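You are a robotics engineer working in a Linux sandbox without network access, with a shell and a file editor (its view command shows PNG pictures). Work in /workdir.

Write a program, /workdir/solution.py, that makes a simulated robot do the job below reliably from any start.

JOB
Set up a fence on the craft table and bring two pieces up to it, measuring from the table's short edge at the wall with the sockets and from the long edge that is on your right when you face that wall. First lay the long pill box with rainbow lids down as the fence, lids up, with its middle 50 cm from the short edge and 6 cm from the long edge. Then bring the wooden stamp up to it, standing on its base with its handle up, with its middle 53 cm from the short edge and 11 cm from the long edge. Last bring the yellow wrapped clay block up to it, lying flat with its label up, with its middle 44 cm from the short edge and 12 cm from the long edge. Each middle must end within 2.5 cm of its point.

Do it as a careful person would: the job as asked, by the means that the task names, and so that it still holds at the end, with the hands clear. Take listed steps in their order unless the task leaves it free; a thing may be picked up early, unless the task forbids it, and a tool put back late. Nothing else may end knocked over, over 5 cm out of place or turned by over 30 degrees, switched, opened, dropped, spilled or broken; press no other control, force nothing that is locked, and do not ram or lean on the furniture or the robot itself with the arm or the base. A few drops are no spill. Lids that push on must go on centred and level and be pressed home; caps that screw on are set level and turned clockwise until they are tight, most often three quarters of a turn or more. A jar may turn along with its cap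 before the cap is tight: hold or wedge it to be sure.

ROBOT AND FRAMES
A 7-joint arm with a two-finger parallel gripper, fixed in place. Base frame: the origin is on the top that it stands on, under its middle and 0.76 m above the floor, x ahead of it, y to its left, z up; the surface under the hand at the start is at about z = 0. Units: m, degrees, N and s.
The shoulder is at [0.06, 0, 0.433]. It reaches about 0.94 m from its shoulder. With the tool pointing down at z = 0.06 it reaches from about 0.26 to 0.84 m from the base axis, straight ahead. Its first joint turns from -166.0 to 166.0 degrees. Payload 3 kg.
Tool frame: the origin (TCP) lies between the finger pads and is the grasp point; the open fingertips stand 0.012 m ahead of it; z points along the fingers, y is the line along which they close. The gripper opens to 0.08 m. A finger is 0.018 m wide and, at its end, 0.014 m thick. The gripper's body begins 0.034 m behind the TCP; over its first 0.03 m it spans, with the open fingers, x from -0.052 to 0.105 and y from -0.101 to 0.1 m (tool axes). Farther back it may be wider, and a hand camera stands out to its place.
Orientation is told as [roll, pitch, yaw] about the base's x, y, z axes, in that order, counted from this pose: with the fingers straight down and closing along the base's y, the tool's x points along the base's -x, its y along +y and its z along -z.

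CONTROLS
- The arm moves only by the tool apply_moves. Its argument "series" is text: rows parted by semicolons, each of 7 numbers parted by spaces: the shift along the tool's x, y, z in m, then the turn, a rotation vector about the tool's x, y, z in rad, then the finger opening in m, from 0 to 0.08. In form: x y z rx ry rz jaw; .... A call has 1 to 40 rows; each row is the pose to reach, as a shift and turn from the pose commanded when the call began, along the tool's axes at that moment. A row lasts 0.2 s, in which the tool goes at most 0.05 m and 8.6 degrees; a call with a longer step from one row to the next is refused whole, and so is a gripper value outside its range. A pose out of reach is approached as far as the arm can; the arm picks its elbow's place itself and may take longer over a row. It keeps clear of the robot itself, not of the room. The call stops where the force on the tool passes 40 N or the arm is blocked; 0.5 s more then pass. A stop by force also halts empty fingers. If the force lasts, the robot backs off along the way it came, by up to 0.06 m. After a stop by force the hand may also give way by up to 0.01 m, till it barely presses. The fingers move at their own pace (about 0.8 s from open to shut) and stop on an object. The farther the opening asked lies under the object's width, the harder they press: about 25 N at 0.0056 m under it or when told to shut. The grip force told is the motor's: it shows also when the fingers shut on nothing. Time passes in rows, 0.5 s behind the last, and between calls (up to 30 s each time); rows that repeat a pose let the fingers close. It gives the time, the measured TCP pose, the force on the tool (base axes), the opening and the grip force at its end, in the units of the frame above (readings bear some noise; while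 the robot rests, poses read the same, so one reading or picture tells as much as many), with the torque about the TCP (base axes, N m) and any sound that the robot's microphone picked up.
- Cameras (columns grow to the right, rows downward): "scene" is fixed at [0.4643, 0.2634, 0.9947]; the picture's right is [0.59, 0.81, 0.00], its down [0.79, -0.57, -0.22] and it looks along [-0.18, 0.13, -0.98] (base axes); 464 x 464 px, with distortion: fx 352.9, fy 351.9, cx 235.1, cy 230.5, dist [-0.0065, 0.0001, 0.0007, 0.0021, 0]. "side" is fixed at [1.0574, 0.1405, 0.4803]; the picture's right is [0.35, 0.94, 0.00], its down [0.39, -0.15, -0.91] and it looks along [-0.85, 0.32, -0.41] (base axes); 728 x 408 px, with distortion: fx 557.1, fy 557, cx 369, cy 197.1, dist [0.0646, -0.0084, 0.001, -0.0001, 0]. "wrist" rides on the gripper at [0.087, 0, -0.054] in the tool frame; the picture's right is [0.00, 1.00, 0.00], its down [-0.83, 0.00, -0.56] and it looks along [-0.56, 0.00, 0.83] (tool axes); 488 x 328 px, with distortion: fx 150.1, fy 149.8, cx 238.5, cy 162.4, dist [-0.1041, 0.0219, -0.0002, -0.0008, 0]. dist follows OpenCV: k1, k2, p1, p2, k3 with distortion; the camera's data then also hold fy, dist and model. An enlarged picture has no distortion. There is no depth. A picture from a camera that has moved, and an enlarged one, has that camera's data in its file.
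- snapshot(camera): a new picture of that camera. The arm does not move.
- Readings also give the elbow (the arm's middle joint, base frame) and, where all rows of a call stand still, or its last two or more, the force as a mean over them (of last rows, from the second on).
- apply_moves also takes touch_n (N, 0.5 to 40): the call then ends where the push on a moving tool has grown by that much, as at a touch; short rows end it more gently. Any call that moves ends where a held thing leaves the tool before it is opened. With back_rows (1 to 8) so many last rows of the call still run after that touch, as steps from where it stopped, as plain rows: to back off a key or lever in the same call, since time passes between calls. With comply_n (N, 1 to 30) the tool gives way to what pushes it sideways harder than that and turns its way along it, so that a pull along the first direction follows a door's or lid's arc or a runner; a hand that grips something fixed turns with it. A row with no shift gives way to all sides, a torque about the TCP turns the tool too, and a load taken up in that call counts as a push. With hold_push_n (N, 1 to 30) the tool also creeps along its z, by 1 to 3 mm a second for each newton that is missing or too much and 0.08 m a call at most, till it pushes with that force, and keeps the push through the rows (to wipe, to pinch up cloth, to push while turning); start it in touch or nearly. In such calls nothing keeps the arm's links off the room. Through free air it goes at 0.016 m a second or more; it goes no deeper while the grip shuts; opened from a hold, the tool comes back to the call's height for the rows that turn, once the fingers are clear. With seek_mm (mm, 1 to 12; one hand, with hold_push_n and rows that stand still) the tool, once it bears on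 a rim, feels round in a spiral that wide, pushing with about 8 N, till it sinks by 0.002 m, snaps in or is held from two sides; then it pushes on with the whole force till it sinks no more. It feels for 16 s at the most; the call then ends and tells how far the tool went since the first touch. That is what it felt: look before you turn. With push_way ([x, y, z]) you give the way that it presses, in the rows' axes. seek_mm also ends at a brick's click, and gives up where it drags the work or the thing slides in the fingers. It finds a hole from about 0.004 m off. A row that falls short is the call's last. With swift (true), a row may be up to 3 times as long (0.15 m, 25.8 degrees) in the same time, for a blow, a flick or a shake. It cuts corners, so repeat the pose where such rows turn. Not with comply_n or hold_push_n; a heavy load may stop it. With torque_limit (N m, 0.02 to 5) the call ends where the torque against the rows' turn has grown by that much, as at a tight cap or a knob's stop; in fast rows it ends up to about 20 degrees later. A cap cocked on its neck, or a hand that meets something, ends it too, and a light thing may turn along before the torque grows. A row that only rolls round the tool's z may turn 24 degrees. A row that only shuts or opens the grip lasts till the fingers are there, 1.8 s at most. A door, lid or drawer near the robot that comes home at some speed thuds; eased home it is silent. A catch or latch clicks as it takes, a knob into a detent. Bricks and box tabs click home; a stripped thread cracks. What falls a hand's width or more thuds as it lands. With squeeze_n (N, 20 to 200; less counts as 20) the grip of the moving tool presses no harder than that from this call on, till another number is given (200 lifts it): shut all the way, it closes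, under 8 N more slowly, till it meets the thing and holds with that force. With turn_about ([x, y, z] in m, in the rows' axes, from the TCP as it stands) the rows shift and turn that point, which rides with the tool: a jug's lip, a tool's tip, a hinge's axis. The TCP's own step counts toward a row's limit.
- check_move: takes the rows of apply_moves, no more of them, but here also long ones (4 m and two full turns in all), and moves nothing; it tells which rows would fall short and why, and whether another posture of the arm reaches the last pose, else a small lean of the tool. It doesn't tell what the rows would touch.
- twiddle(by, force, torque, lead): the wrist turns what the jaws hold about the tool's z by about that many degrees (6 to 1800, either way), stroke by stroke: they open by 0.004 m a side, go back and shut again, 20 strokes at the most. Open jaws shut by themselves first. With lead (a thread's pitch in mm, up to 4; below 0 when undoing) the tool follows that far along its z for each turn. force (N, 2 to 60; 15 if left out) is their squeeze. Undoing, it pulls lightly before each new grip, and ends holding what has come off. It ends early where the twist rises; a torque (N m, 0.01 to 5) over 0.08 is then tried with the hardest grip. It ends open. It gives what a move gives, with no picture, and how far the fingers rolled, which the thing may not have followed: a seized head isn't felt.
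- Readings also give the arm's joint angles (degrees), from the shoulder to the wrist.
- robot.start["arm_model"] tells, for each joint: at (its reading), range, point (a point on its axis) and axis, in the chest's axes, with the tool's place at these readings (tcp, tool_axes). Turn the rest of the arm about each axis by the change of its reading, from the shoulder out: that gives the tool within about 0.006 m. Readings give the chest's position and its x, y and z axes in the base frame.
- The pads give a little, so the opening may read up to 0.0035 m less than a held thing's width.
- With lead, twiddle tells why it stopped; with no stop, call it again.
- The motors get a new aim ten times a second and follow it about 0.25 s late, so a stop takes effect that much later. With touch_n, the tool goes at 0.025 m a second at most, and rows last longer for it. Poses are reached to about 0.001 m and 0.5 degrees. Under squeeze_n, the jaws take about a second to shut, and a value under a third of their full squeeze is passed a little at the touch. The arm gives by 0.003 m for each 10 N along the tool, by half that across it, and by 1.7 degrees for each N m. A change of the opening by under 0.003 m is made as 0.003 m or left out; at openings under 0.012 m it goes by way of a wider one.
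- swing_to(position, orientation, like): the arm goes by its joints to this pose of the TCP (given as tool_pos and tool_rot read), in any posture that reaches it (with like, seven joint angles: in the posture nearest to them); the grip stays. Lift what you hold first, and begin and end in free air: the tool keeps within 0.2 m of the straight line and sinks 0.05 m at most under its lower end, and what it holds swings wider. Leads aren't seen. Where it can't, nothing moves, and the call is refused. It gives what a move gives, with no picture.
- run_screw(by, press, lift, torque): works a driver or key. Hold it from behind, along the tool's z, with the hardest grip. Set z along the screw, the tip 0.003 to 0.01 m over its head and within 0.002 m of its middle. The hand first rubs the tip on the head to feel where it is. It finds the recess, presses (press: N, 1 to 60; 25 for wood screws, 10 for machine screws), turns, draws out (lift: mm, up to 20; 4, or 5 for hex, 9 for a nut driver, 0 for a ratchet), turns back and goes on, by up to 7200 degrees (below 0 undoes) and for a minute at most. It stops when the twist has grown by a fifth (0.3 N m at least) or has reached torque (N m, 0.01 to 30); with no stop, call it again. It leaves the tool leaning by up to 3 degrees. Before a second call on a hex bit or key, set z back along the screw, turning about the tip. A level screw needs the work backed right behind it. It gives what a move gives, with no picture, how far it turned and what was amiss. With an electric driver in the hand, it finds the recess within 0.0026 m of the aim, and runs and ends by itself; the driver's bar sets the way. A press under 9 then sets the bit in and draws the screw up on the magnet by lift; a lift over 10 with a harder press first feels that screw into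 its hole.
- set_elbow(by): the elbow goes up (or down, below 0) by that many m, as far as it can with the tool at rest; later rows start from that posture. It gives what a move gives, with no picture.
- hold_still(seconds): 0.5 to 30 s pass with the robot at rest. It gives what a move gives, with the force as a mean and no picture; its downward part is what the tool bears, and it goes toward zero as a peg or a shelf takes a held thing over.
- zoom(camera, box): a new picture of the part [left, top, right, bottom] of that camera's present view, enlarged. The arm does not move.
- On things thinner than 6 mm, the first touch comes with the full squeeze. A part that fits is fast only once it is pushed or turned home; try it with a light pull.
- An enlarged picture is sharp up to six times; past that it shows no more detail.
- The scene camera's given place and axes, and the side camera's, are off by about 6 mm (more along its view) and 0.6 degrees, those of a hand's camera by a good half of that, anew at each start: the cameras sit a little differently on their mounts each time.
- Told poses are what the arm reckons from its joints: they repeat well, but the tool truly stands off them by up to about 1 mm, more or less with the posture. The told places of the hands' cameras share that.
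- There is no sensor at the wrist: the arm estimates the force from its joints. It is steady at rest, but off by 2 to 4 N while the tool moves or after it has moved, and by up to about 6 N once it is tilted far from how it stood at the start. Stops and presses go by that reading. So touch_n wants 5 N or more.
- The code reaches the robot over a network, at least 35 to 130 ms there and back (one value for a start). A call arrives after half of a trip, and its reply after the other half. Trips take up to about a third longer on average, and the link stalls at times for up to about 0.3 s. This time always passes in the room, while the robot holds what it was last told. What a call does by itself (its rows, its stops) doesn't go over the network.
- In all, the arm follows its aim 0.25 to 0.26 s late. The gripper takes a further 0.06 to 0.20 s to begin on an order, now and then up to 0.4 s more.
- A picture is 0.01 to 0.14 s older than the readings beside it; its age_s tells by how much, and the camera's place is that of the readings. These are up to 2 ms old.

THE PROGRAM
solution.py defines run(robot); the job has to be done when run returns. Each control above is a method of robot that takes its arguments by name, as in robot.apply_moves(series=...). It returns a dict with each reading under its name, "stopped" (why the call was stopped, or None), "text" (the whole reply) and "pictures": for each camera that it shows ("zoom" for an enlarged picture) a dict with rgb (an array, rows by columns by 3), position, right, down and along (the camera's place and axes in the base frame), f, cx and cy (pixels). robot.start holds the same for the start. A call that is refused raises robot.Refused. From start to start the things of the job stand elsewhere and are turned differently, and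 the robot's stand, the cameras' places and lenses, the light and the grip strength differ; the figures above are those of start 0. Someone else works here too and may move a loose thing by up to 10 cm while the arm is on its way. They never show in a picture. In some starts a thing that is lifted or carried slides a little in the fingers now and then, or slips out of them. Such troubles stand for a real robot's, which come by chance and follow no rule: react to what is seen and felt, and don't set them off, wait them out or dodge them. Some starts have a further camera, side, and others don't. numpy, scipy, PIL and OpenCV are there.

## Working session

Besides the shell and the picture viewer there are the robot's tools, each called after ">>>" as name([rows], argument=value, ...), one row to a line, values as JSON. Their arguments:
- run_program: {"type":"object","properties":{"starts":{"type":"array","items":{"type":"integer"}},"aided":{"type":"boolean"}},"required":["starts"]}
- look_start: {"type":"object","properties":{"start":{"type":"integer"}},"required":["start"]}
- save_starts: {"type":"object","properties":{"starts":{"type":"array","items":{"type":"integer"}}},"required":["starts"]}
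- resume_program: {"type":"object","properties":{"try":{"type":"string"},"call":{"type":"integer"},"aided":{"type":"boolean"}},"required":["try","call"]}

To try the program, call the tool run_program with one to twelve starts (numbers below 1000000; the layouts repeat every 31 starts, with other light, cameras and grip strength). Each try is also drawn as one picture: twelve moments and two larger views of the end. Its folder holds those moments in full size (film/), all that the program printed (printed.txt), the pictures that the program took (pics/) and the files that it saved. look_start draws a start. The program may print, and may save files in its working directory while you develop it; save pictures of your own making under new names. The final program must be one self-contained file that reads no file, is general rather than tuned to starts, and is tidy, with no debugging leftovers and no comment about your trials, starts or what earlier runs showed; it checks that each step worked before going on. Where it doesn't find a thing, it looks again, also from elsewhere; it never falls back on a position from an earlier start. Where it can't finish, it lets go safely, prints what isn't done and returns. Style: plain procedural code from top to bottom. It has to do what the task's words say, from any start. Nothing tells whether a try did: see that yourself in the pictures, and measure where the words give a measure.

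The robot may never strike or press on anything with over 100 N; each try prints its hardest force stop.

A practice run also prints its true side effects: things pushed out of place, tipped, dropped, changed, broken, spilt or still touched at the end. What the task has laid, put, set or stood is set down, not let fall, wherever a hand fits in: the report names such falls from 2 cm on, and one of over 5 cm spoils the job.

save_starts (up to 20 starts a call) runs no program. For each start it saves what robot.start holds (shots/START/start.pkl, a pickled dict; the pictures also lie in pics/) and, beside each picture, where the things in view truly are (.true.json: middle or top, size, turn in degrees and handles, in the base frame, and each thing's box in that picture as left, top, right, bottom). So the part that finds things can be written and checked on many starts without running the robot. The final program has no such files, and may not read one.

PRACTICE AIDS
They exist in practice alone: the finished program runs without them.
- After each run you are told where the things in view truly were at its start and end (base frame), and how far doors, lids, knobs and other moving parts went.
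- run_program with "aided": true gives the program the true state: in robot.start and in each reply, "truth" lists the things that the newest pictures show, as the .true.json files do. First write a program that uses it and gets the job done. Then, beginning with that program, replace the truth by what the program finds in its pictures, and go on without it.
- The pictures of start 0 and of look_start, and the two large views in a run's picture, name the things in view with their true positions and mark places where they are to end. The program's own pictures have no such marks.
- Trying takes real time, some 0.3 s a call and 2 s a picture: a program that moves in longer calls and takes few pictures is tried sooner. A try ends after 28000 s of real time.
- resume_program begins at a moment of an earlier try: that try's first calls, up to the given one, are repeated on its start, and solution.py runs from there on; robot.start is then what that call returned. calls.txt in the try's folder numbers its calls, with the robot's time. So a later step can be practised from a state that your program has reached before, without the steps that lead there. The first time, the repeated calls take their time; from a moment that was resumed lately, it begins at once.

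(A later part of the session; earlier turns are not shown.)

```bash
cd /workdir && ls && cat build.sh && wc -l src/*.py solution.py && ls runs | tail -20
```

```text
build.sh
c1.py
c2.py
c3.py
c4.py
dev.py
e1.py
ed.py
far.py
far2.py
knock.py
l1.py
lib0.py
m1.py
m10.py
m2.py
m3.py
m4.py
m5.py
m6.py
m7.py
m8.py
m9.py
mont.py
off.py
p1.py
p2.py
p3.py
p4.py
pics
runs
shots
solution.py
src
src_v0
start0
syd.py
syn.py
syv.py
t1.py
tab.py
viz
#!/bin/bash
cd /workdir
if [ "$1" = final ]; then cat src/[a-g]_*.py | grep -v '# DEV$' | sed -e :a -e '/^\n*$/{$d;N;ba' -e '}' > solution.py; else cat src/[a-g]_*.py > solution.py; fi
python -c "import ast;ast.parse(open('solution.py').read())"; wc -l solution.py
   276 src/a_head.py
   123 src/b_table.py
   207 src/c_things.py
   160 src/d_map.py
   359 src/e_plan.py
   165 src/f_look.py
   218 src/g_run.py
    25 src/z_probe.py
  1508 solution.py
  3041 total
014_start9
015_start12
015_start13
015_start14
015_start15
015_start16
015_start17
016_start36
016_start43
016_start47
017_start36
017_start41
017_start43
018_start34
018_start41
018_start43
019_start41
020_start34
020_start41
020_start43
```

```bash
cd /workdir && cat src/a_head.py src/b_table.py
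```

```text
"""Lay the pill box down as a fence, then bring the stamp and the clay up to it.

The hand camera surveys the table, which gives the table's corner, the
camera's own mounting error, a map of the clutter and the three things.  Each
thing is then looked at closely, gripped, carried low, set down by touch and
measured again.

A pose is [x, y, z, yaw, pitch], of the TCP or of a thing's middle.  The fingers
always close along a level line, and a positive pitch points them towards the
hand camera's side.  Units are metres and radians.
"""
import itertools

import cv2
import numpy as np
from scipy import ndimage, optimize
from scipy.spatial.transform import Rotation

# The job, in its order: distances from the table's short edge and from its long edge.
BOX, STAMP, CLAY = "pill box", "stamp", "yellow clay block"
GOALS = {BOX: (0.50, 0.06), STAMP: (0.53, 0.11), CLAY: (0.44, 0.12)}
TOLERANCE = 0.025
BYSTANDER = "purple clay block"

# The table.
TABLE_WIDTH = 0.74
TEAL = (0.29, 0.45, 0.45)       # its top in white light: as green as it is blue

# The robot.
SHOULDER = np.array([0.06, 0.0, 0.433])
WRIST_BACK, WRIST_ASIDE = 0.207, 0.088      # from the TCP to the wrist's centre
FOLDED, STRETCHED = 0.2126, 0.7194          # from the shoulder to the wrist's centre
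YAW_RANGE = np.radians([-112.0, 202.0])     # tool yaw less the arm's bearing
ROBOT_SOLIDS = [((-0.012, 0.041, 0.085), (0.178, 0.176, 0.018), 0.001),     # the stand's plate
                ((0.0, 0.0, 0.0), (0.14, 0.14, 0.1), 0.09),                 # its foot
                ((0.04, 0.0, 0.3), (0.1, 0.085, 0.22), 0.06)]               # the arm's column
FULL_OPENING = 0.08


class Trouble(Exception):
    """The job cannot be carried on."""


# ---------------------------------------------------------------- geometry

def heading(angle):
    """Level unit vectors at the given angles."""
    return np.stack([np.cos(angle), np.sin(angle)], axis=-1)


def wrapped(angle, period=2 * np.pi):
    return (angle + period / 2) % period - period / 2


def turned(yaw, pitch=0.0):
    """Rotation matrices: a pitch about y, then a yaw about z."""
    yaw, pitch = np.broadcast_arrays(yaw, pitch)
    cy, sy, cp, sp = np.cos(yaw), np.sin(yaw), np.cos(pitch), np.sin(pitch)
    entries = [cy * cp, -sy, cy * sp, sy * cp, cy, sy * sp, -sp, 0 * cy, cp]
    return np.stack(entries, axis=-1).reshape(yaw.shape + (3, 3))


def tool_axes(poses):
    return turned(poses[..., 3], poses[..., 4]) * [-1.0, 1.0, -1.0]


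def corners(xs, ys, zs):
    return np.array(list(itertools.product(xs, ys, zs)), float)


def on_table(table, points):
    """Distances of points from the table's short edge and from its long edge."""
    offset = np.asarray(points)[..., :2] - table[:2]
    return -offset @ heading(table[2]), offset @ heading(table[2] + np.pi / 2)


def table_point(table, from_short, from_long):
    return (table[:2] - np.multiply.outer(from_short, heading(table[2]))
            + np.multiply.outer(from_long, heading(table[2] + np.pi / 2)))


def hand_parts(opening):
    """The hand as convex parts in tool axes: finger pieces first, then the rest."""
    parts = []
    for side in (-1.0, 1.0):
        inner = side * opening / 2
        tip = corners((-0.009, 0.009), (inner, inner + side * 0.0145), (0.012, -0.006))
        root = corners((-0.0105, 0.0105), (inner + side * 0.008, inner + side * 0.026),
                       (-0.027, -0.034))
        parts += [tip, np.vstack([tip[tip[:, 2] < 0], root])]
    parts.append(np.vstack([corners((-0.019, 0.019), (-0.101, 0.101), (-0.034,)),
                            corners((-0.029, 0.029), (-0.101, 0.101), (-0.11,))]))
    return parts


# ---------------------------------------------------------------- moving

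def bearing_of(points):
    return np.arctan2(points[..., 1], points[..., 0] - SHOULDER[0])


def unwound(yaw, points):
    """The same yaw, counted so that the last joint can turn to it."""
    middle = bearing_of(points) + YAW_RANGE.mean()
    return middle + wrapped(yaw - middle)


def present_pose(job):
    position = np.array(job["reading"]["tool_pos"], float)
    _, pitch, yaw = np.radians(job["reading"]["tool_rot"])
    return np.r_[position, unwound(yaw, position), pitch]


def measured_axes(job):
    turn = Rotation.from_euler("xyz", job["reading"]["tool_rot"], degrees=True)
    return turn.as_matrix() * [-1.0, 1.0, -1.0]


def wrist_offset(poses):
    """From the shoulder to the wrist's centre, with the elbow up."""
    along = tool_axes(poses)[..., 2]
    bearing = bearing_of(poses)
    aside = np.stack([np.cos(bearing), np.sin(bearing), 0 * bearing], axis=-1)
    aside -= along * np.sum(aside * along, axis=-1, keepdims=True)
    aside /= np.linalg.norm(aside, axis=-1, keepdims=True)
    return poses[..., :3] - WRIST_BACK * along - WRIST_ASIDE * aside - SHOULDER


def reach_to_spare(poses):
    """How far the arm is from being stretched or folded up; negative if out of reach."""
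    distance = np.linalg.norm(wrist_offset(poses), axis=-1)
    twist = poses[..., 3] - bearing_of(poses)
    spare = np.minimum(STRETCHED - distance, distance - FOLDED - 0.01)
    return np.where((twist > YAW_RANGE[0]) & (twist < YAW_RANGE[1]), spare, -1.0)


def within_reach(poses, spare=0.02):
    """The poses, shifted outwards or inwards as far as the arm needs."""
    poses = np.array(poses, float)
    outward = heading(bearing_of(poses))
    offset = wrist_offset(poses)
    radius = np.sum(offset[..., :2] * outward, axis=-1)
    across = np.sum(offset ** 2, axis=-1) - radius ** 2
    least = np.sqrt(np.maximum((FOLDED + 0.01 + spare) ** 2 - across, 0.13 ** 2))
    most = np.sqrt(np.maximum((STRETCHED - spare) ** 2 - across, 0.0))
    poses[..., :2] += outward * (np.clip(radius, least, most) - radius)[..., None]
    return poses


def subdivided(waypoints, step, turn=np.radians(7.5)):
    """Poses in short steps through the waypoints, without the first one."""
    poses = []
    for start, end in zip(waypoints[:-1], waypoints[1:]):
        change = np.asarray(end) - start
        count = max(np.linalg.norm(change[:3]) / step, np.linalg.norm(change[3:]) / turn, 1.0)
        poses.extend(np.linspace(start, end, int(np.ceil(count)) + 1)[1:])
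    return np.array(poses)


def as_series(job, poses, opening):
    axes = measured_axes(job)
    shifts = (poses[:, :3] - job["reading"]["tool_pos"]) @ axes
    turns = Rotation.from_matrix(axes.T @ tool_axes(poses)).as_rotvec()
    for row in range(1, len(turns)):
        if np.linalg.norm(turns[row] - turns[row - 1]) > np.pi:     # past half a turn
            turns[row] *= 1 - 2 * np.pi / np.linalg.norm(turns[row])
    return "; ".join(" ".join("%.5f" % value for value in (*shift, *turn, opening))
                     for shift, turn in zip(shifts, turns))


def move(robot, job, waypoints, step=0.035, **options):
    """Go through the waypoints with the grip as it is; tell whether the tool arrived."""
    poses = subdivided([present_pose(job), *waypoints], step)
    for part in np.array_split(poses, (len(poses) + 35) // 36):
        rows = subdivided([present_pose(job), *part, part[-1]], 0.045, np.radians(8.0))
        job["reading"] = robot.apply_moves(
            series=as_series(job, rows[:40], job["opening"]), **options)
        miss = present_pose(job) - part[-1]
        if (job["reading"]["stopped"] or np.linalg.norm(miss[:3]) > 0.008
                or np.linalg.norm(miss[3:]) > 0.06):
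            "touch_n" in options or log(True, " move short", miss.round(3), (job["reading"]["stopped"] or "")[:60], job["reading"]["joint angles"])  # DEV
            return False
    return True


def set_opening(robot, job, opening):
    job["opening"] = opening
    job["reading"] = robot.apply_moves(series="0 0 0 0 0 0 %.4f" % opening)
    return job["reading"]["width"]


def arm_can_follow(robot, job, waypoints, opening):
    """Ask the robot whether its joints and its own body allow this way."""
    for step, turn in ((0.04, 0.3), (0.06, 0.45), (0.1, 0.7), (0.2, 1.0), (1.0, 1.5)):
        poses = subdivided([present_pose(job), *waypoints], step, turn)
        if len(poses) <= 40:
            break
    try:
        answer = robot.check_move(series=as_series(job, poses[:40], opening))
    except robot.Refused:
        return False
    return "would fall short: row" not in answer["text"]


# ---------------------------------------------------------------- pictures

def project(view, points):
    """Pixel columns and rows of points; far outside the picture if behind the camera."""
    local = (points - view["position"]) @ view["axes"]
    depth = np.maximum(local[..., 2:], 1e-4)
    return local[..., :2] / depth * view["f"] + view["centre"]


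def on_plane(view, pixels, height=0.0):
    """Where the rays through the pixels meet the level plane at that height."""
    local = (pixels - view["centre"]) / view["f"]
    rays = np.concatenate([local, np.ones(local.shape[:-1] + (1,))], axis=-1) @ view["axes"].T
    length = (height - view["position"][2]) / np.minimum(rays[..., 2:], -1e-3)
    return view["position"] + rays * length


def with_mounting(view, mounting):
    """The view with the camera's mounting error (shift, turn, in its own axes) put right."""
    told = view["told_axes"]
    return dict(view, position=view["told_position"] + told @ mounting[:3],
                axes=told @ Rotation.from_rotvec(mounting[3:]).as_matrix())


def fill_hull(image, pixels, value):
    hull = cv2.convexHull(np.clip(pixels * 16, -3e5, 3e5).round().astype(np.int32))
    cv2.fillConvexPoly(image, hull, value, shift=4)


def plain_view(robot, camera, box):
    """An enlarged picture, which is free of distortion, with its camera's data."""
    picture = robot.zoom(camera=camera, box=box)["pictures"]["zoom"]
    axes = np.array([picture["right"], picture["down"], picture["along"]], float).T
    rgb = np.asarray(picture["rgb"], np.uint8)
    view = {"told_position": np.array(picture["position"], float),
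            "told_axes": Rotation.from_matrix(axes).as_matrix(),
            "f": picture["f"], "centre": np.array([picture["cx"], picture["cy"]]),
            "rgb": rgb, "open": np.ones(rgb.shape[:2], bool)}
    return with_mounting(view, np.zeros(6))


def scene_view(robot):
    rows, columns = np.shape(robot.start["pictures"]["scene"]["rgb"])[:2]
    return with_colours(plain_view(robot, "scene", [0, 0, columns, rows]))


def take_view(robot, job, box):
    """A view from the hand camera, with the hand itself masked out."""
    view = with_mounting(plain_view(robot, "wrist", box), job["mounting"])
    hand = np.zeros(view["open"].shape, np.uint8)
    tool = measured_axes(job)
    for part in hand_parts(job["reading"]["width"]):
        part = np.vstack([part + shift for shift in corners(*[(-0.0035, 0.0035)] * 3)])
        part[:, 2] = np.maximum(part[:, 2], -0.06)
        fill_hull(hand, project(view, part @ tool.T + job["reading"]["tool_pos"]), 1)
    return with_colours(dict(view, open=hand == 0))


def with_colours(view):
    """The view with its colour cast taken out, and with the table's teal marked."""
    smooth = cv2.GaussianBlur(view["rgb"].astype(np.float32) / 255, (0, 0), 0.7)
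    hue, saturation, value = cv2.split(cv2.cvtColor(smooth, cv2.COLOR_RGB2HSV))
    tealish = view["open"] & (abs(hue - 175) < 35) & (saturation > 0.16) & (value > 0.1)
    red, green, blue = np.median(smooth[tealish], axis=0) if tealish.sum() > 500 else TEAL
    gains = np.float32([np.sqrt(blue / green), 1.0, green / blue])
    smooth *= gains
    hue, saturation, value = cv2.split(cv2.cvtColor(smooth, cv2.COLOR_RGB2HSV))
    table_saturation = 1 - gains[0] * red / green
    teal = (view["open"] & (hue > 152) & (hue < 194) & (saturation > 0.55 * table_saturation)
            & (value > 0.06))
    return dict(view, smooth=smooth, hue=hue, saturation=saturation, value=value, teal=teal,
                table_value=green)


# ---------------------------------------------------------------- the table

def table_outline(view):
    """Pixels on the outline of the table top, where it ends inside the picture."""
    teal = cv2.morphologyEx(view["teal"].astype(np.uint8), cv2.MORPH_OPEN, np.ones((3, 3)))
    outlines, _ = cv2.findContours(teal, cv2.RETR_EXTERNAL, cv2.CHAIN_APPROX_NONE)
    outlines = [outline[:, 0] for outline in outlines if cv2.contourArea(outline) > 600]
    pixels = np.vstack(outlines) if outlines else np.zeros((0, 2), int)
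    inner = ndimage.binary_erosion(view["open"], iterations=3)
    return pixels.astype(float), inner[pixels[:, 1], pixels[:, 0]]


def rough_table(views):
    """The table as [corner x, corner y, direction to the wall], or None if it isn't seen.

    The robot stands on the table and faces its longer part, which ends at the wall.
    """
    points, real = [], []
    for view in views:
        pixels, is_edge = table_outline(view)
        ground = on_plane(view, pixels)[:, :2]
        camera = view["position"]
        near = np.linalg.norm(ground - camera[:2], axis=1) < 3.5 * camera[2]
        points.append(ground[near])
        real.append(is_edge[near])
    points, real = np.vstack(points), np.concatenate(real)
    if real.sum() < 100:
        return None
    angles = np.radians(np.arange(360.0))
    distances = points @ heading(angles).T
    outermost = np.percentile(distances, 99.0, axis=0)
    lengths, offsets = np.zeros(360), np.zeros(360)
    for index, limit in enumerate(outermost):
        close = real & (abs(distances[:, index] - limit) < 0.012 + 0.015 * abs(limit))
        if close.sum() > 20:
            across = points[close] @ heading(angles[index] + np.pi / 2)
            lengths[index] = len(np.unique(np.round(across / 0.02))) * 0.02
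            offsets[index] = np.median(distances[close, index])
    right, left = (np.arange(360) - 90) % 360, (np.arange(360) + 90) % 360
    possible = ((offsets > 0.8) & (lengths > 0.12) & (lengths[right] > 0.25)
                & (outermost[right] + outermost[left] < TABLE_WIDTH + 0.08))
    if not possible.any():
        return None
    scores = ndimage.uniform_filter1d(possible * (lengths + lengths[right]), 3, mode="wrap")
    wall = int((scores * possible).argmax())
    table = np.r_[offsets[wall] * heading(angles[wall])
                  + offsets[right[wall]] * heading(angles[right[wall]]), wrapped(angles[wall])]
    points = points[real & (np.minimum(*on_table(table, points)) < 0.04)]
    return optimize.least_squares(lambda guess: np.minimum(*on_table(guess, points)), table,
                                  loss="cauchy", f_scale=0.005).x


def sample(image, pixels):
    """The image's values at the pixels (rows by columns by 2); zero outside it."""
    return cv2.remap(image.astype(np.float32), pixels.astype(np.float32), None, cv2.INTER_LINEAR)


def edge_ends(table, edge):
    """Both ends of the near part of the short edge (0) or of the long edge (1)."""
    spans = (([0.0, 0.0], [0.015, 0.55]), ([0.015, 1.1], [0.0, 0.0]))
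    return np.c_[table_point(table, *np.array(spans[edge])), np.zeros(2)]


def edge_pixels(view, table, edge, width):
    """Pixels, finer than whole ones, where the teal ends within width pixels of that edge."""
    points = np.linspace(*edge_ends(table, edge), 220)
    points = points[(points - view["position"]) @ view["axes"][:, 2] > 0.05]
    if len(points) < 10 or min(on_table(table, view["position"])) < 0.02:
        return np.zeros((0, 2))
    pixels = project(view, points)
    along = (pixels[-1] - pixels[0]) / np.linalg.norm(pixels[-1] - pixels[0])
    outward = np.array([-along[1], along[0]])
    beyond = project(view, points[0] + np.r_[0.01 * heading(table[2] - edge * np.pi / 2), 0.0])
    outward *= np.sign((beyond - pixels[0]) @ outward)
    steps = np.arange(-width - 4.0, width + 4.1, 0.5)
    lines = pixels[:, None] + steps[:, None] * outward
    colour = sample(view["smooth"][..., 1] - view["smooth"][..., 0], lines)
    teal, seen = sample(view["teal"], lines), sample(view["open"], lines)
    drop = colour[:, :-2] - colour[:, 2:]
    found = []
    for row in range(len(lines)):
        peak = 7 + int(drop[row, 7:-7].argmax())
        near = np.arange(peak - 4, peak + 5)
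        if (seen[row, peak - 7:peak + 9].min() > 0.99 and teal[row, peak - 7:peak - 3].min() > 0.99
                and teal[row, peak + 6:peak + 9].max() < 0.01 and drop[row, peak] > 0.01):
            weights = np.maximum(drop[row, near] - 0.3 * drop[row, peak], 0.0)
            found.append(pixels[row] + outward * np.average(steps[near + 1], weights=weights))
    return np.array(found).reshape(-1, 2)


def edge_misses(view, table, edge, pixels):
    """Distances in pixels from where that edge should show."""
    ends = (edge_ends(table, edge) - view["position"]) @ view["axes"]
    line = np.cross(ends[0], ends[1])
    return ((pixels - view["centre"]) @ line[:2] + view["f"] * line[2]) / np.hypot(*line[:2])


def fine_table(views, table):
    """Fit the table's edges and the camera's mounting to all views; None if they don't agree."""
    values = np.r_[table, np.zeros(6)]
    mounting_spread = np.repeat([0.0025, 0.0045], 3)
    for width in (20, 6, 3):
        marks = [(view, edge, edge_pixels(with_mounting(view, values[3:]), values[:3], edge, width))
                 for view in views for edge in (0, 1)]
        marks = [mark for mark in marks if len(mark[2]) >= 12]
        if {edge for _, edge, _ in marks} != {0, 1}:
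            return None

        def misses(guess):
            return [edge_misses(with_mounting(view, guess[3:]), guess[:3], edge, pixels)
                    for view, edge, pixels in marks]

        def residuals(guess):
            soft = [np.sign(miss) * np.sqrt(np.log1p((miss / (width / 6)) ** 2) * 6 / len(miss))
                    for miss in misses(guess)]
            return np.concatenate(soft + [guess[3:] / mounting_spread])

        values = optimize.least_squares(residuals, values, x_scale=0.005).x
    if np.median(abs(np.concatenate(misses(values)))) > 1.0:
        return None
    return values[:3], values[3:]
```

```bash
cd /workdir && cat src/c_things.py src/d_map.py
```

```text
# ---------------------------------------------------------------- the things

def rings(*profile):
    """Points on level circles about the z axis, each given as (radius, z)."""
    circle = heading(np.linspace(0, 2 * np.pi, 12, endpoint=False))
    return np.vstack([np.c_[radius * circle, np.full(12, z)] for radius, z in profile])


# Each thing about its own middle.  "looks" are coloured convex patches, painted in
# order; "solids" are boxes (middle, half sizes) with edges rounded by a radius.
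SHAPES = {
    BOX: {
        "middle": 0.011, "width": 0.042, "turn_period": 2 * np.pi,
        "looks": [("lid %d" % lid, corners((lid * 0.026 - 0.0908, lid * 0.026 - 0.0652),
                                           (-0.0212, 0.0198), (0.014,))) for lid in range(7)],
        "solids": [((0, -0.002, 0.002), (0.092, 0.023, 0.013), 0.001)]},
    STAMP: {
        "middle": 0.039, "width": 0.030, "turn_period": np.pi,
        "looks": [("block", corners((-0.0155, 0.0155), (-0.0305, 0.0305), (-0.035, -0.02))),
                  ("wood", rings((0.0085, -0.02), (0.0072, -0.006))),
                  ("wood", rings((0.0072, -0.006), (0.014, 0.014), (0.0155, 0.023),
                                 (0.0138, 0.031), (0.008, 0.037), (0.001, 0.039)))],
        "solids": [((0, 0, -0.029), (0.016, 0.031, 0.01), 0.001),
                   ((0, 0, -0.005), (0.009, 0.009, 0.02), 0.008),
                   ((0, 0, 0.02), (0.0155, 0.0155, 0.019), 0.015)]},
    **{name: {
        "middle": 0.0075, "width": 0.052, "turn_period": np.pi / 2,
        "looks": [(colour, corners((-0.0255, 0.0255), (-0.0255, 0.0255), (-0.006, 0.0065))),
                  ("label", corners((-0.022, 0.022), (-0.0115, 0.0115), (0.0078,)))],
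        "solids": [((0, 0, 0), (0.026, 0.026, 0.0075), 0.002)]}
       for name, colour in ((CLAY, "yellow"), (BYSTANDER, "purple"))},
}
LID_HUES = ((2, 14), (32, 11), (52, 11), (125, 28), (202, 12), (242, 18), (295, 28))
LYING_HEIGHT = 0.016


def placed(points, pose):
    return points @ turned(pose[3], pose[4]).T + pose[:3]


def solid_corners(solid, margin=0.0):
    return np.array(solid[0]) + corners(*[(-half - margin, half + margin) for half in solid[1]])


def over_table(view, table, margin):
    """Which pixels look at the table top rather than past it."""
    rows, columns = np.indices(view["open"].shape)
    ground = on_plane(view, np.stack([columns, rows], axis=-1))
    from_short, from_long = on_table(table, ground)
    return (from_short > margin) & (from_long > margin) & (from_short < 1.6) & (from_long < 0.7)


def colour_evidence(view, table):
    """For each colour of the things: +1 where a pixel has it, -1 where it has another."""
    hue, saturation = view["hue"], view["saturation"]
    lit = ~view["teal"] & (view["value"] > 0.25 * view["table_value"])
    pale = lit & (saturation < 0.3)
    beyond = ~over_table(view, table, 0.003)

    def match(centre, spread, least):
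        degree = np.clip((spread - abs(wrapped(hue - centre, 360.0))) / 4 + 0.5, 0, 1)
        return degree * lit * np.clip((saturation - least) / 0.12 + 0.5, 0, 1)

    evidence = {"wood": np.maximum(2 * match(34, 13, 0.4) - 1, np.where(pale, -0.3, -1.0)),
                "yellow": np.maximum(2 * match(52, 12, 0.48) - 1, np.where(pale, -0.5, -1.0)),
                "purple": np.maximum(2 * match(299, 28, 0.35) - 1, np.where(pale, -0.5, -1.0)),
                "label": np.where(pale, 1.0, -1.0)}
    evidence["block"] = np.maximum(evidence["wood"], np.where(pale, 0.4, -1.0))    # has a label
    for lid, (centre, spread) in enumerate(LID_HUES):
        evidence["lid %d" % lid] = np.maximum(2 * match(centre, spread, 0.2) - 1,
                                              np.where(pale, -0.1, -1.0))
    like_floor = beyond & (match(33, 18, 0.25) > 0)
    for colour in evidence:
        hidden = ~view["open"] | (like_floor & (colour in ("wood", "block", "yellow")))
        evidence[colour] = np.where(hidden, 0.0, evidence[colour]).astype(np.float32)
    return evidence


def agreement(view, name, pose):
    """The evidence under a thing at that pose: its sum, the part in sight, the whole area."""
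    looks = [(colour, project(view, placed(points, pose)))
             for colour, points in SHAPES[name]["looks"]]
    looks = [(colour, patch) for colour, patch in looks if abs(patch - view["centre"]).max() < 900]
    if not looks:
        return 0.0, 0.0, 1.0
    outline = np.vstack([patch for _, patch in looks])
    low = np.floor(outline.min(axis=0)).astype(int)
    high = np.ceil(outline.max(axis=0)).astype(int) + 1
    painted = np.zeros((high - low)[::-1], np.uint8)
    for number, (_, patch) in enumerate(looks, 1):
        fill_hull(painted, patch - low, number)
    area = max(np.count_nonzero(painted), 1)
    left, top = np.maximum(low, 0)
    right, bottom = np.minimum(high, view["open"].shape[::-1])
    if right <= left or bottom <= top:
        return 0.0, 0.0, area
    painted = painted[top - low[1]:bottom - low[1], left - low[0]:right - low[0]]
    values = np.concatenate([view["evidence"][colour][top:bottom, left:right][painted == number]
                             for number, (colour, _) in enumerate(looks, 1)])
    return float(values.sum()), np.count_nonzero(values), area


def refine(view, name, pose, freedoms):
    """Shift a pose along the rows of freedoms till the thing covers its colours best."""
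    best = agreement(view, name, pose)[0]
    count = len(freedoms)
    ways = np.array([way for way in itertools.product((-1, 0, 1), repeat=count)
                     if 0 < np.count_nonzero(way) <= 2]) @ freedoms
    for scale in (1.0, 0.5, 0.25, 0.12):
        for _ in range(8):
            scores = [agreement(view, name, pose + scale * way)[0] for way in ways]
            if max(scores) <= best:
                break
            best, pose = max(scores), pose + scale * ways[int(np.argmax(scores))]
    total, in_sight, area = agreement(view, name, pose)
    return {"pose": pose, "fit": total / max(in_sight, 1), "in_sight": in_sight / area,
            "pixels": total}


def table_freedoms(name):
    return np.array([[0.004, 0, 0, 0, 0], [0, 0.004, 0, 0, 0],
                     [0, 0, 0, 0.05 if name == BOX else 0.14, 0]])


def blob_middles(view, colour, height, least, most):
    """Places on a level plane of the patches of a colour with an area between those given."""
    mask = (view["evidence"][colour] > 0.3).astype(np.uint8)
    mask = cv2.morphologyEx(mask, cv2.MORPH_CLOSE, np.ones((3, 3)))
    _, _, stats, middles = cv2.connectedComponentsWithStats(mask)
    places = on_plane(view, middles[1:], height)
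    depths = (places - view["position"]) @ view["axes"][:, 2]
    areas = stats[1:, cv2.CC_STAT_AREA] * (depths / view["f"]) ** 2
    order = [index for index in np.argsort(-areas) if least < areas[index] < most]
    return places[order[:6], :2]


def first_guesses(view, name):
    """Poses worth trying for a thing, one list for each way in which it may rest."""
    middle = SHAPES[name]["middle"]
    yaws = np.linspace(0, 2 * np.pi, 24, endpoint=False)
    if name == BOX:
        return [[np.r_[place - (lid - 3) * 0.026 * heading(yaw), middle, yaw, 0.0]
                 for lid in (0, 3, 5, 6)
                 for place in blob_middles(view, "lid %d" % lid, 0.025, 1e-4, 4e-3)[:3]
                 for yaw in yaws]]
    if name != STAMP:
        return [[np.r_[place + shift * heading(yaw + np.pi / 2), middle, yaw, 0.0]
                 for place in blob_middles(view, SHAPES[name]["looks"][0][0], 0.012, 1.5e-4, 9e-3)
                 for yaw in yaws[:12] for shift in (-0.018, 0.0, 0.018)]]
    standing = [np.r_[place, middle, yaw, 0.0] for height in (0.02, 0.035, 0.05)
                for place in blob_middles(view, "wood", height, 3e-4, 2e-2)
                for yaw in yaws[:12:2]]
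    lying = [np.r_[place + 0.005 * heading(yaw), LYING_HEIGHT, yaw, np.pi / 2]
             for place in blob_middles(view, "wood", LYING_HEIGHT, 3e-4, 2e-2) for yaw in yaws]
    return [standing, lying]


def convincing(sighting):
    return sighting["fit"] > 0.5 and sighting["in_sight"] > 0.5 and sighting["pixels"] > 60


def sightings_of(view, name, table):
    """The best sighting of a thing in a view for each way in which it may rest."""
    sightings = []
    for guesses in first_guesses(view, name):
        guesses.sort(key=lambda guess: -agreement(view, name, guess)[0])
        tried = [refine(view, name, guess, table_freedoms(name)) for guess in guesses[:3]]
        tried = [sighting for sighting in tried if convincing(sighting)
                 and min(on_table(table, sighting["pose"])) > -0.01
                 and on_table(table, sighting["pose"])[1] < 0.6]
        if tried:
            sightings.append(max(tried, key=lambda sighting: sighting["pixels"]))
    return sightings


def support(views, name, pose):
    """How well several views bear out a pose; tells a standing stamp from a lying one."""
    shares = [agreement(view, name, pose) for view in views]
    return sum(max(total / area, 0.0) for total, _, area in shares)


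def silhouette(view, pose, solids, margin=0.0):
    mask = np.zeros(view["open"].shape, np.uint8)
    for solid in solids:
        points = placed(solid_corners(solid, margin), pose)
        depths = (points - view["position"]) @ view["axes"][:, 2]
        if depths.max() > 0.02:
            points += np.maximum(0.02 - depths, 0.0)[:, None] * view["axes"][:, 2]
            fill_hull(mask, project(view, points), 1)
    return mask > 0


def read_view(view, table, earlier):
    """Note in the view which of the things show where; none is found inside another."""
    view["evidence"] = colour_evidence(view, table)
    view["sightings"] = {}
    for name, covered in ((BOX, ("wood", "block", "yellow", "purple")), (CLAY, ("wood", "block")),
                          (STAMP, ()), (BYSTANDER, ())):
        sightings = sightings_of(view, name, table)
        if sightings:
            best = max(sightings, key=lambda one: support([view, *earlier], name, one["pose"]))
            view["sightings"][name] = best
            taken = silhouette(view, best["pose"], SHAPES[name]["solids"])
            for colour in covered:
                view["evidence"][colour][taken] = 0.0


# ---------------------------------------------------------------- the clutter

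VOXEL = 0.004
MAP_START = np.array([0.04, 0.0, 0.004])    # from the short edge, from the long edge, height
MAP_SHAPE = (290, 150, 38)
FLAT_HEIGHT = 0.009
WALL_SOLIDS = [((0.0, 0.37, 0.3), (0.06, 0.8, 0.5), 0.001),     # the wall with its plugs
               ((0.0, 0.37, 0.6), (0.172, 0.8, 0.334), 0.001)]  # its shelf, with a margin


def map_layer(table, height):
    """The base-frame points of one level layer of the map."""
    from_short, from_long = np.indices(MAP_SHAPE[:2]) * VOXEL + MAP_START[:2, None, None]
    return np.dstack([table_point(table, from_short, from_long), np.full(MAP_SHAPE[:2], height)])


def bare_table(view):
    """Pixels of the table top itself, its stains and specks included."""
    stain = ((view["hue"] > 56) & (view["hue"] < 165) & (view["saturation"] > 0.16)
             & (view["saturation"] < 0.5) & view["open"])
    teal = view["teal"] & ((view["hue"] < 189) | (view["saturation"] < 0.55))
    bare = cv2.morphologyEx((teal | stain).astype(np.uint8), cv2.MORPH_CLOSE, np.ones((4, 4)),
                            borderValue=1)
    return cv2.erode(bare, np.ones((3, 3))) > 0


def flat_cells(view, earlier, table):
    """The map's cells in which the view sees a flat thing just as an earlier one did."""
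    pixels = project(view, cv2.resize(map_layer(table, FLAT_HEIGHT - 0.002), None, fx=2, fy=2))
    grey = np.log(sample(view["smooth"].mean(axis=-1), pixels) + 0.02)
    view["texture"] = cv2.GaussianBlur(grey, (0, 0), 1) - cv2.GaussianBlur(grey, (0, 0), 4)
    view["covered"] = sample(view["open"] & ~view["teal"], pixels) > 0.9
    flat = np.zeros(grey.shape, np.uint8)
    for other in earlier:
        if np.linalg.norm(view["position"] - other["position"]) > 0.1:
            both, ones, others = (cv2.blur(first["texture"] * second["texture"], (15, 15)) for
                                  first, second in ((view, other), (view, view), (other, other)))
            flat |= (view["covered"] & other["covered"]
                     & (both > 0.6 * np.sqrt(abs(ones * others) + 1e-12)))
    return cv2.morphologyEx(flat, cv2.MORPH_OPEN, np.ones((21, 21)))[::2, ::2]


def add_to_map(job, view):
    """Mark voxels as free where the view sees the table through them, else count a hit."""
    table = job["table"]
    known = silhouette(view, np.zeros(5), ROBOT_SOLIDS, 0.008)
    poses = {**job["things"], **{name: one["pose"] for name, one in view["sightings"].items()}}
    for name, pose in poses.items():
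        known |= silhouette(view, pose, SHAPES[name]["solids"], 0.005)
    rows, columns = np.indices(known.shape)
    cells = on_plane(view, np.stack([columns, rows], axis=-1), FLAT_HEIGHT - 0.002)
    cells = (np.dstack(on_table(table, cells)) - MAP_START[:2]) / VOXEL
    on_flat = sample(flat_cells(view, job["mapped"], table), cells[..., ::-1]) > 0.99
    usable = view["open"] & ~known & over_table(view, table, 0.008)
    dark = view["value"] < 0.2 * view["table_value"]
    kinds = np.select([usable & bare_table(view), usable & on_flat, usable & ~dark], [1, 2, 3], 0)
    ground = map_layer(table, 0.0)
    for level in range(MAP_SHAPE[2]):
        height = MAP_START[2] + VOXEL * level
        pixels = project(view, ground + [0, 0, height]).astype(np.float32)
        kind = cv2.remap(kinds.astype(np.uint8), pixels, None, cv2.INTER_NEAREST)
        job["free"][..., level] |= (kind == 1) | ((kind == 2) & (height > FLAT_HEIGHT))
        job["hits"][..., level] += kind > 1
    job["mapped"].append({key: view[key] for key in ("position", "texture", "covered")})


def footprints(job):
    """The map's cells on which the known things stand."""
    taken = np.zeros(MAP_SHAPE[:2], np.uint8)
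    for name, pose in job["things"].items():
        for solid in SHAPES[name]["solids"]:
            outline = np.transpose(on_table(job["table"], placed(solid_corners(solid), pose)))
            fill_hull(taken, (outline - MAP_START[:2])[:, ::-1] / VOXEL, 1)
    return taken > 0


def clutter_distances(job):
    """Distances to whatever else stands on the table, on the map's grid.

    Shiny sides mirror the table's colour, so a low voxel with many hits is filled underneath.
    """
    filled = (job["hits"] >= 2) & ~job["free"]
    certain = (filled & (job["hits"] >= 4))[..., 10::-1]
    filled[..., 10::-1] |= np.logical_or.accumulate(certain, axis=2)
    filled = np.logical_and.accumulate(filled, axis=2)
    filled[footprints(job)] = False
    if not filled.any():
        return np.ones(MAP_SHAPE, np.float32)
    return (ndimage.distance_transform_edt(~filled) * VOXEL - VOXEL / 2).astype(np.float32)


def solid_distance(points, solids):
    """Distances from points to the nearest of some rounded boxes; negative inside."""
    nearest = np.inf
    for middle, half, radius in solids:
        beyond = [abs(points[..., axis] - middle[axis]) - (half[axis] - radius) for axis in range(3)]
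        outside = np.sqrt(sum(np.maximum(part, 0.0) ** 2 for part in beyond))
        inside = np.minimum(np.maximum(np.maximum(*beyond[:2]), beyond[2]), 0.0)
        nearest = np.minimum(nearest, outside + inside - radius)
    return nearest


def free_space(job, points, others):
    """Distances from points to the clutter, the wall, the robot's body and the other things."""
    local = np.stack([*on_table(job["table"], points), points[..., 2]], axis=-1)
    cells = np.moveaxis((local - MAP_START) / VOXEL, -1, 0)
    distance = ndimage.map_coordinates(job["clutter"], cells, order=1, mode="nearest")
    distance = distance + np.maximum(cells[2] - MAP_SHAPE[2], 0.0) * VOXEL
    distance = np.minimum(distance, solid_distance(local, WALL_SOLIDS))
    distance = np.minimum(distance, solid_distance(points, ROBOT_SOLIDS))
    for name, pose in others.items():
        about = (points - pose[:3]) @ turned(pose[3], pose[4])
        distance = np.minimum(distance, solid_distance(about, SHAPES[name]["solids"]))
    return distance


def box_points(middle, half, spacing):
    """Points on the faces of a box."""
    lines = [np.linspace(-size, size, int(np.ceil(2 * size / spacing)) + 1) for size in half]
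    points = corners(*lines)
    return points[(abs(points) > np.array(half) - 1e-9).any(axis=1)] + middle


def hand_body_points():
    """Points on the hand without its fingers: body, block, camera with its stalk, and wrist."""
    across = np.linspace(-0.101, 0.101, 15)
    body = [corners((-0.019, 0.0, 0.019), across, (-0.034,))]
    for back in (0.05, 0.068, 0.088, 0.11):
        half = 0.019 + (back - 0.034) * 0.13
        body += [corners((-half, half), across, (-back,)),
                 corners((0.0,), (-0.101, 0.101), (-back,))]
    block = box_points((-0.04, 0.0, -0.064), (0.012, 0.017, 0.019), 0.02)
    camera = box_points((0, 0, 0), (0.0135,) * 3, 0.02) @ turned(0.0, -0.59).T + (0.094, 0, -0.066)
    stalk = np.linspace((0.04, 0.0, -0.084), (0.08, 0.0, -0.068), 4)
    wrist = rings((0.05, -0.125), (0.055, -0.17), (0.06, -0.23), (0.06, -0.29))
    return np.vstack(body + [block, camera, stalk, wrist])


def finger_points(opening):
    outline = [(0.0, 0.012), (0.007, 0.012), (0.0145, 0.012), (0.0145, 0.003), (0.0145, -0.006),
               (0.018, -0.013), (0.022, -0.02), (0.026, -0.027), (0.0, -0.006)]
    return np.array([(x, side * (opening / 2 + out), z) for side in (-1, 1)
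                     for out, z in outline for x in (-0.009, 0.0, 0.009)])


HAND_BODY = hand_body_points()
BODY_MARGIN = 0.003


def clearance(job, poses, opening, others, load=None):
    """For each tool pose, the least gap around the hand and its load (points in tool axes)."""
    fingers = finger_points(opening)
    points = np.vstack([HAND_BODY, fingers] + ([] if load is None else [load]))
    world = points @ tool_axes(poses).transpose(0, 2, 1) + poses[:, None, :3]
    gaps = free_space(job, world, others)
    body = slice(len(HAND_BODY))
    gaps[:, body] = np.minimum(gaps[:, body], world[:, body, 2]) - BODY_MARGIN
    return gaps.min(axis=1)
```

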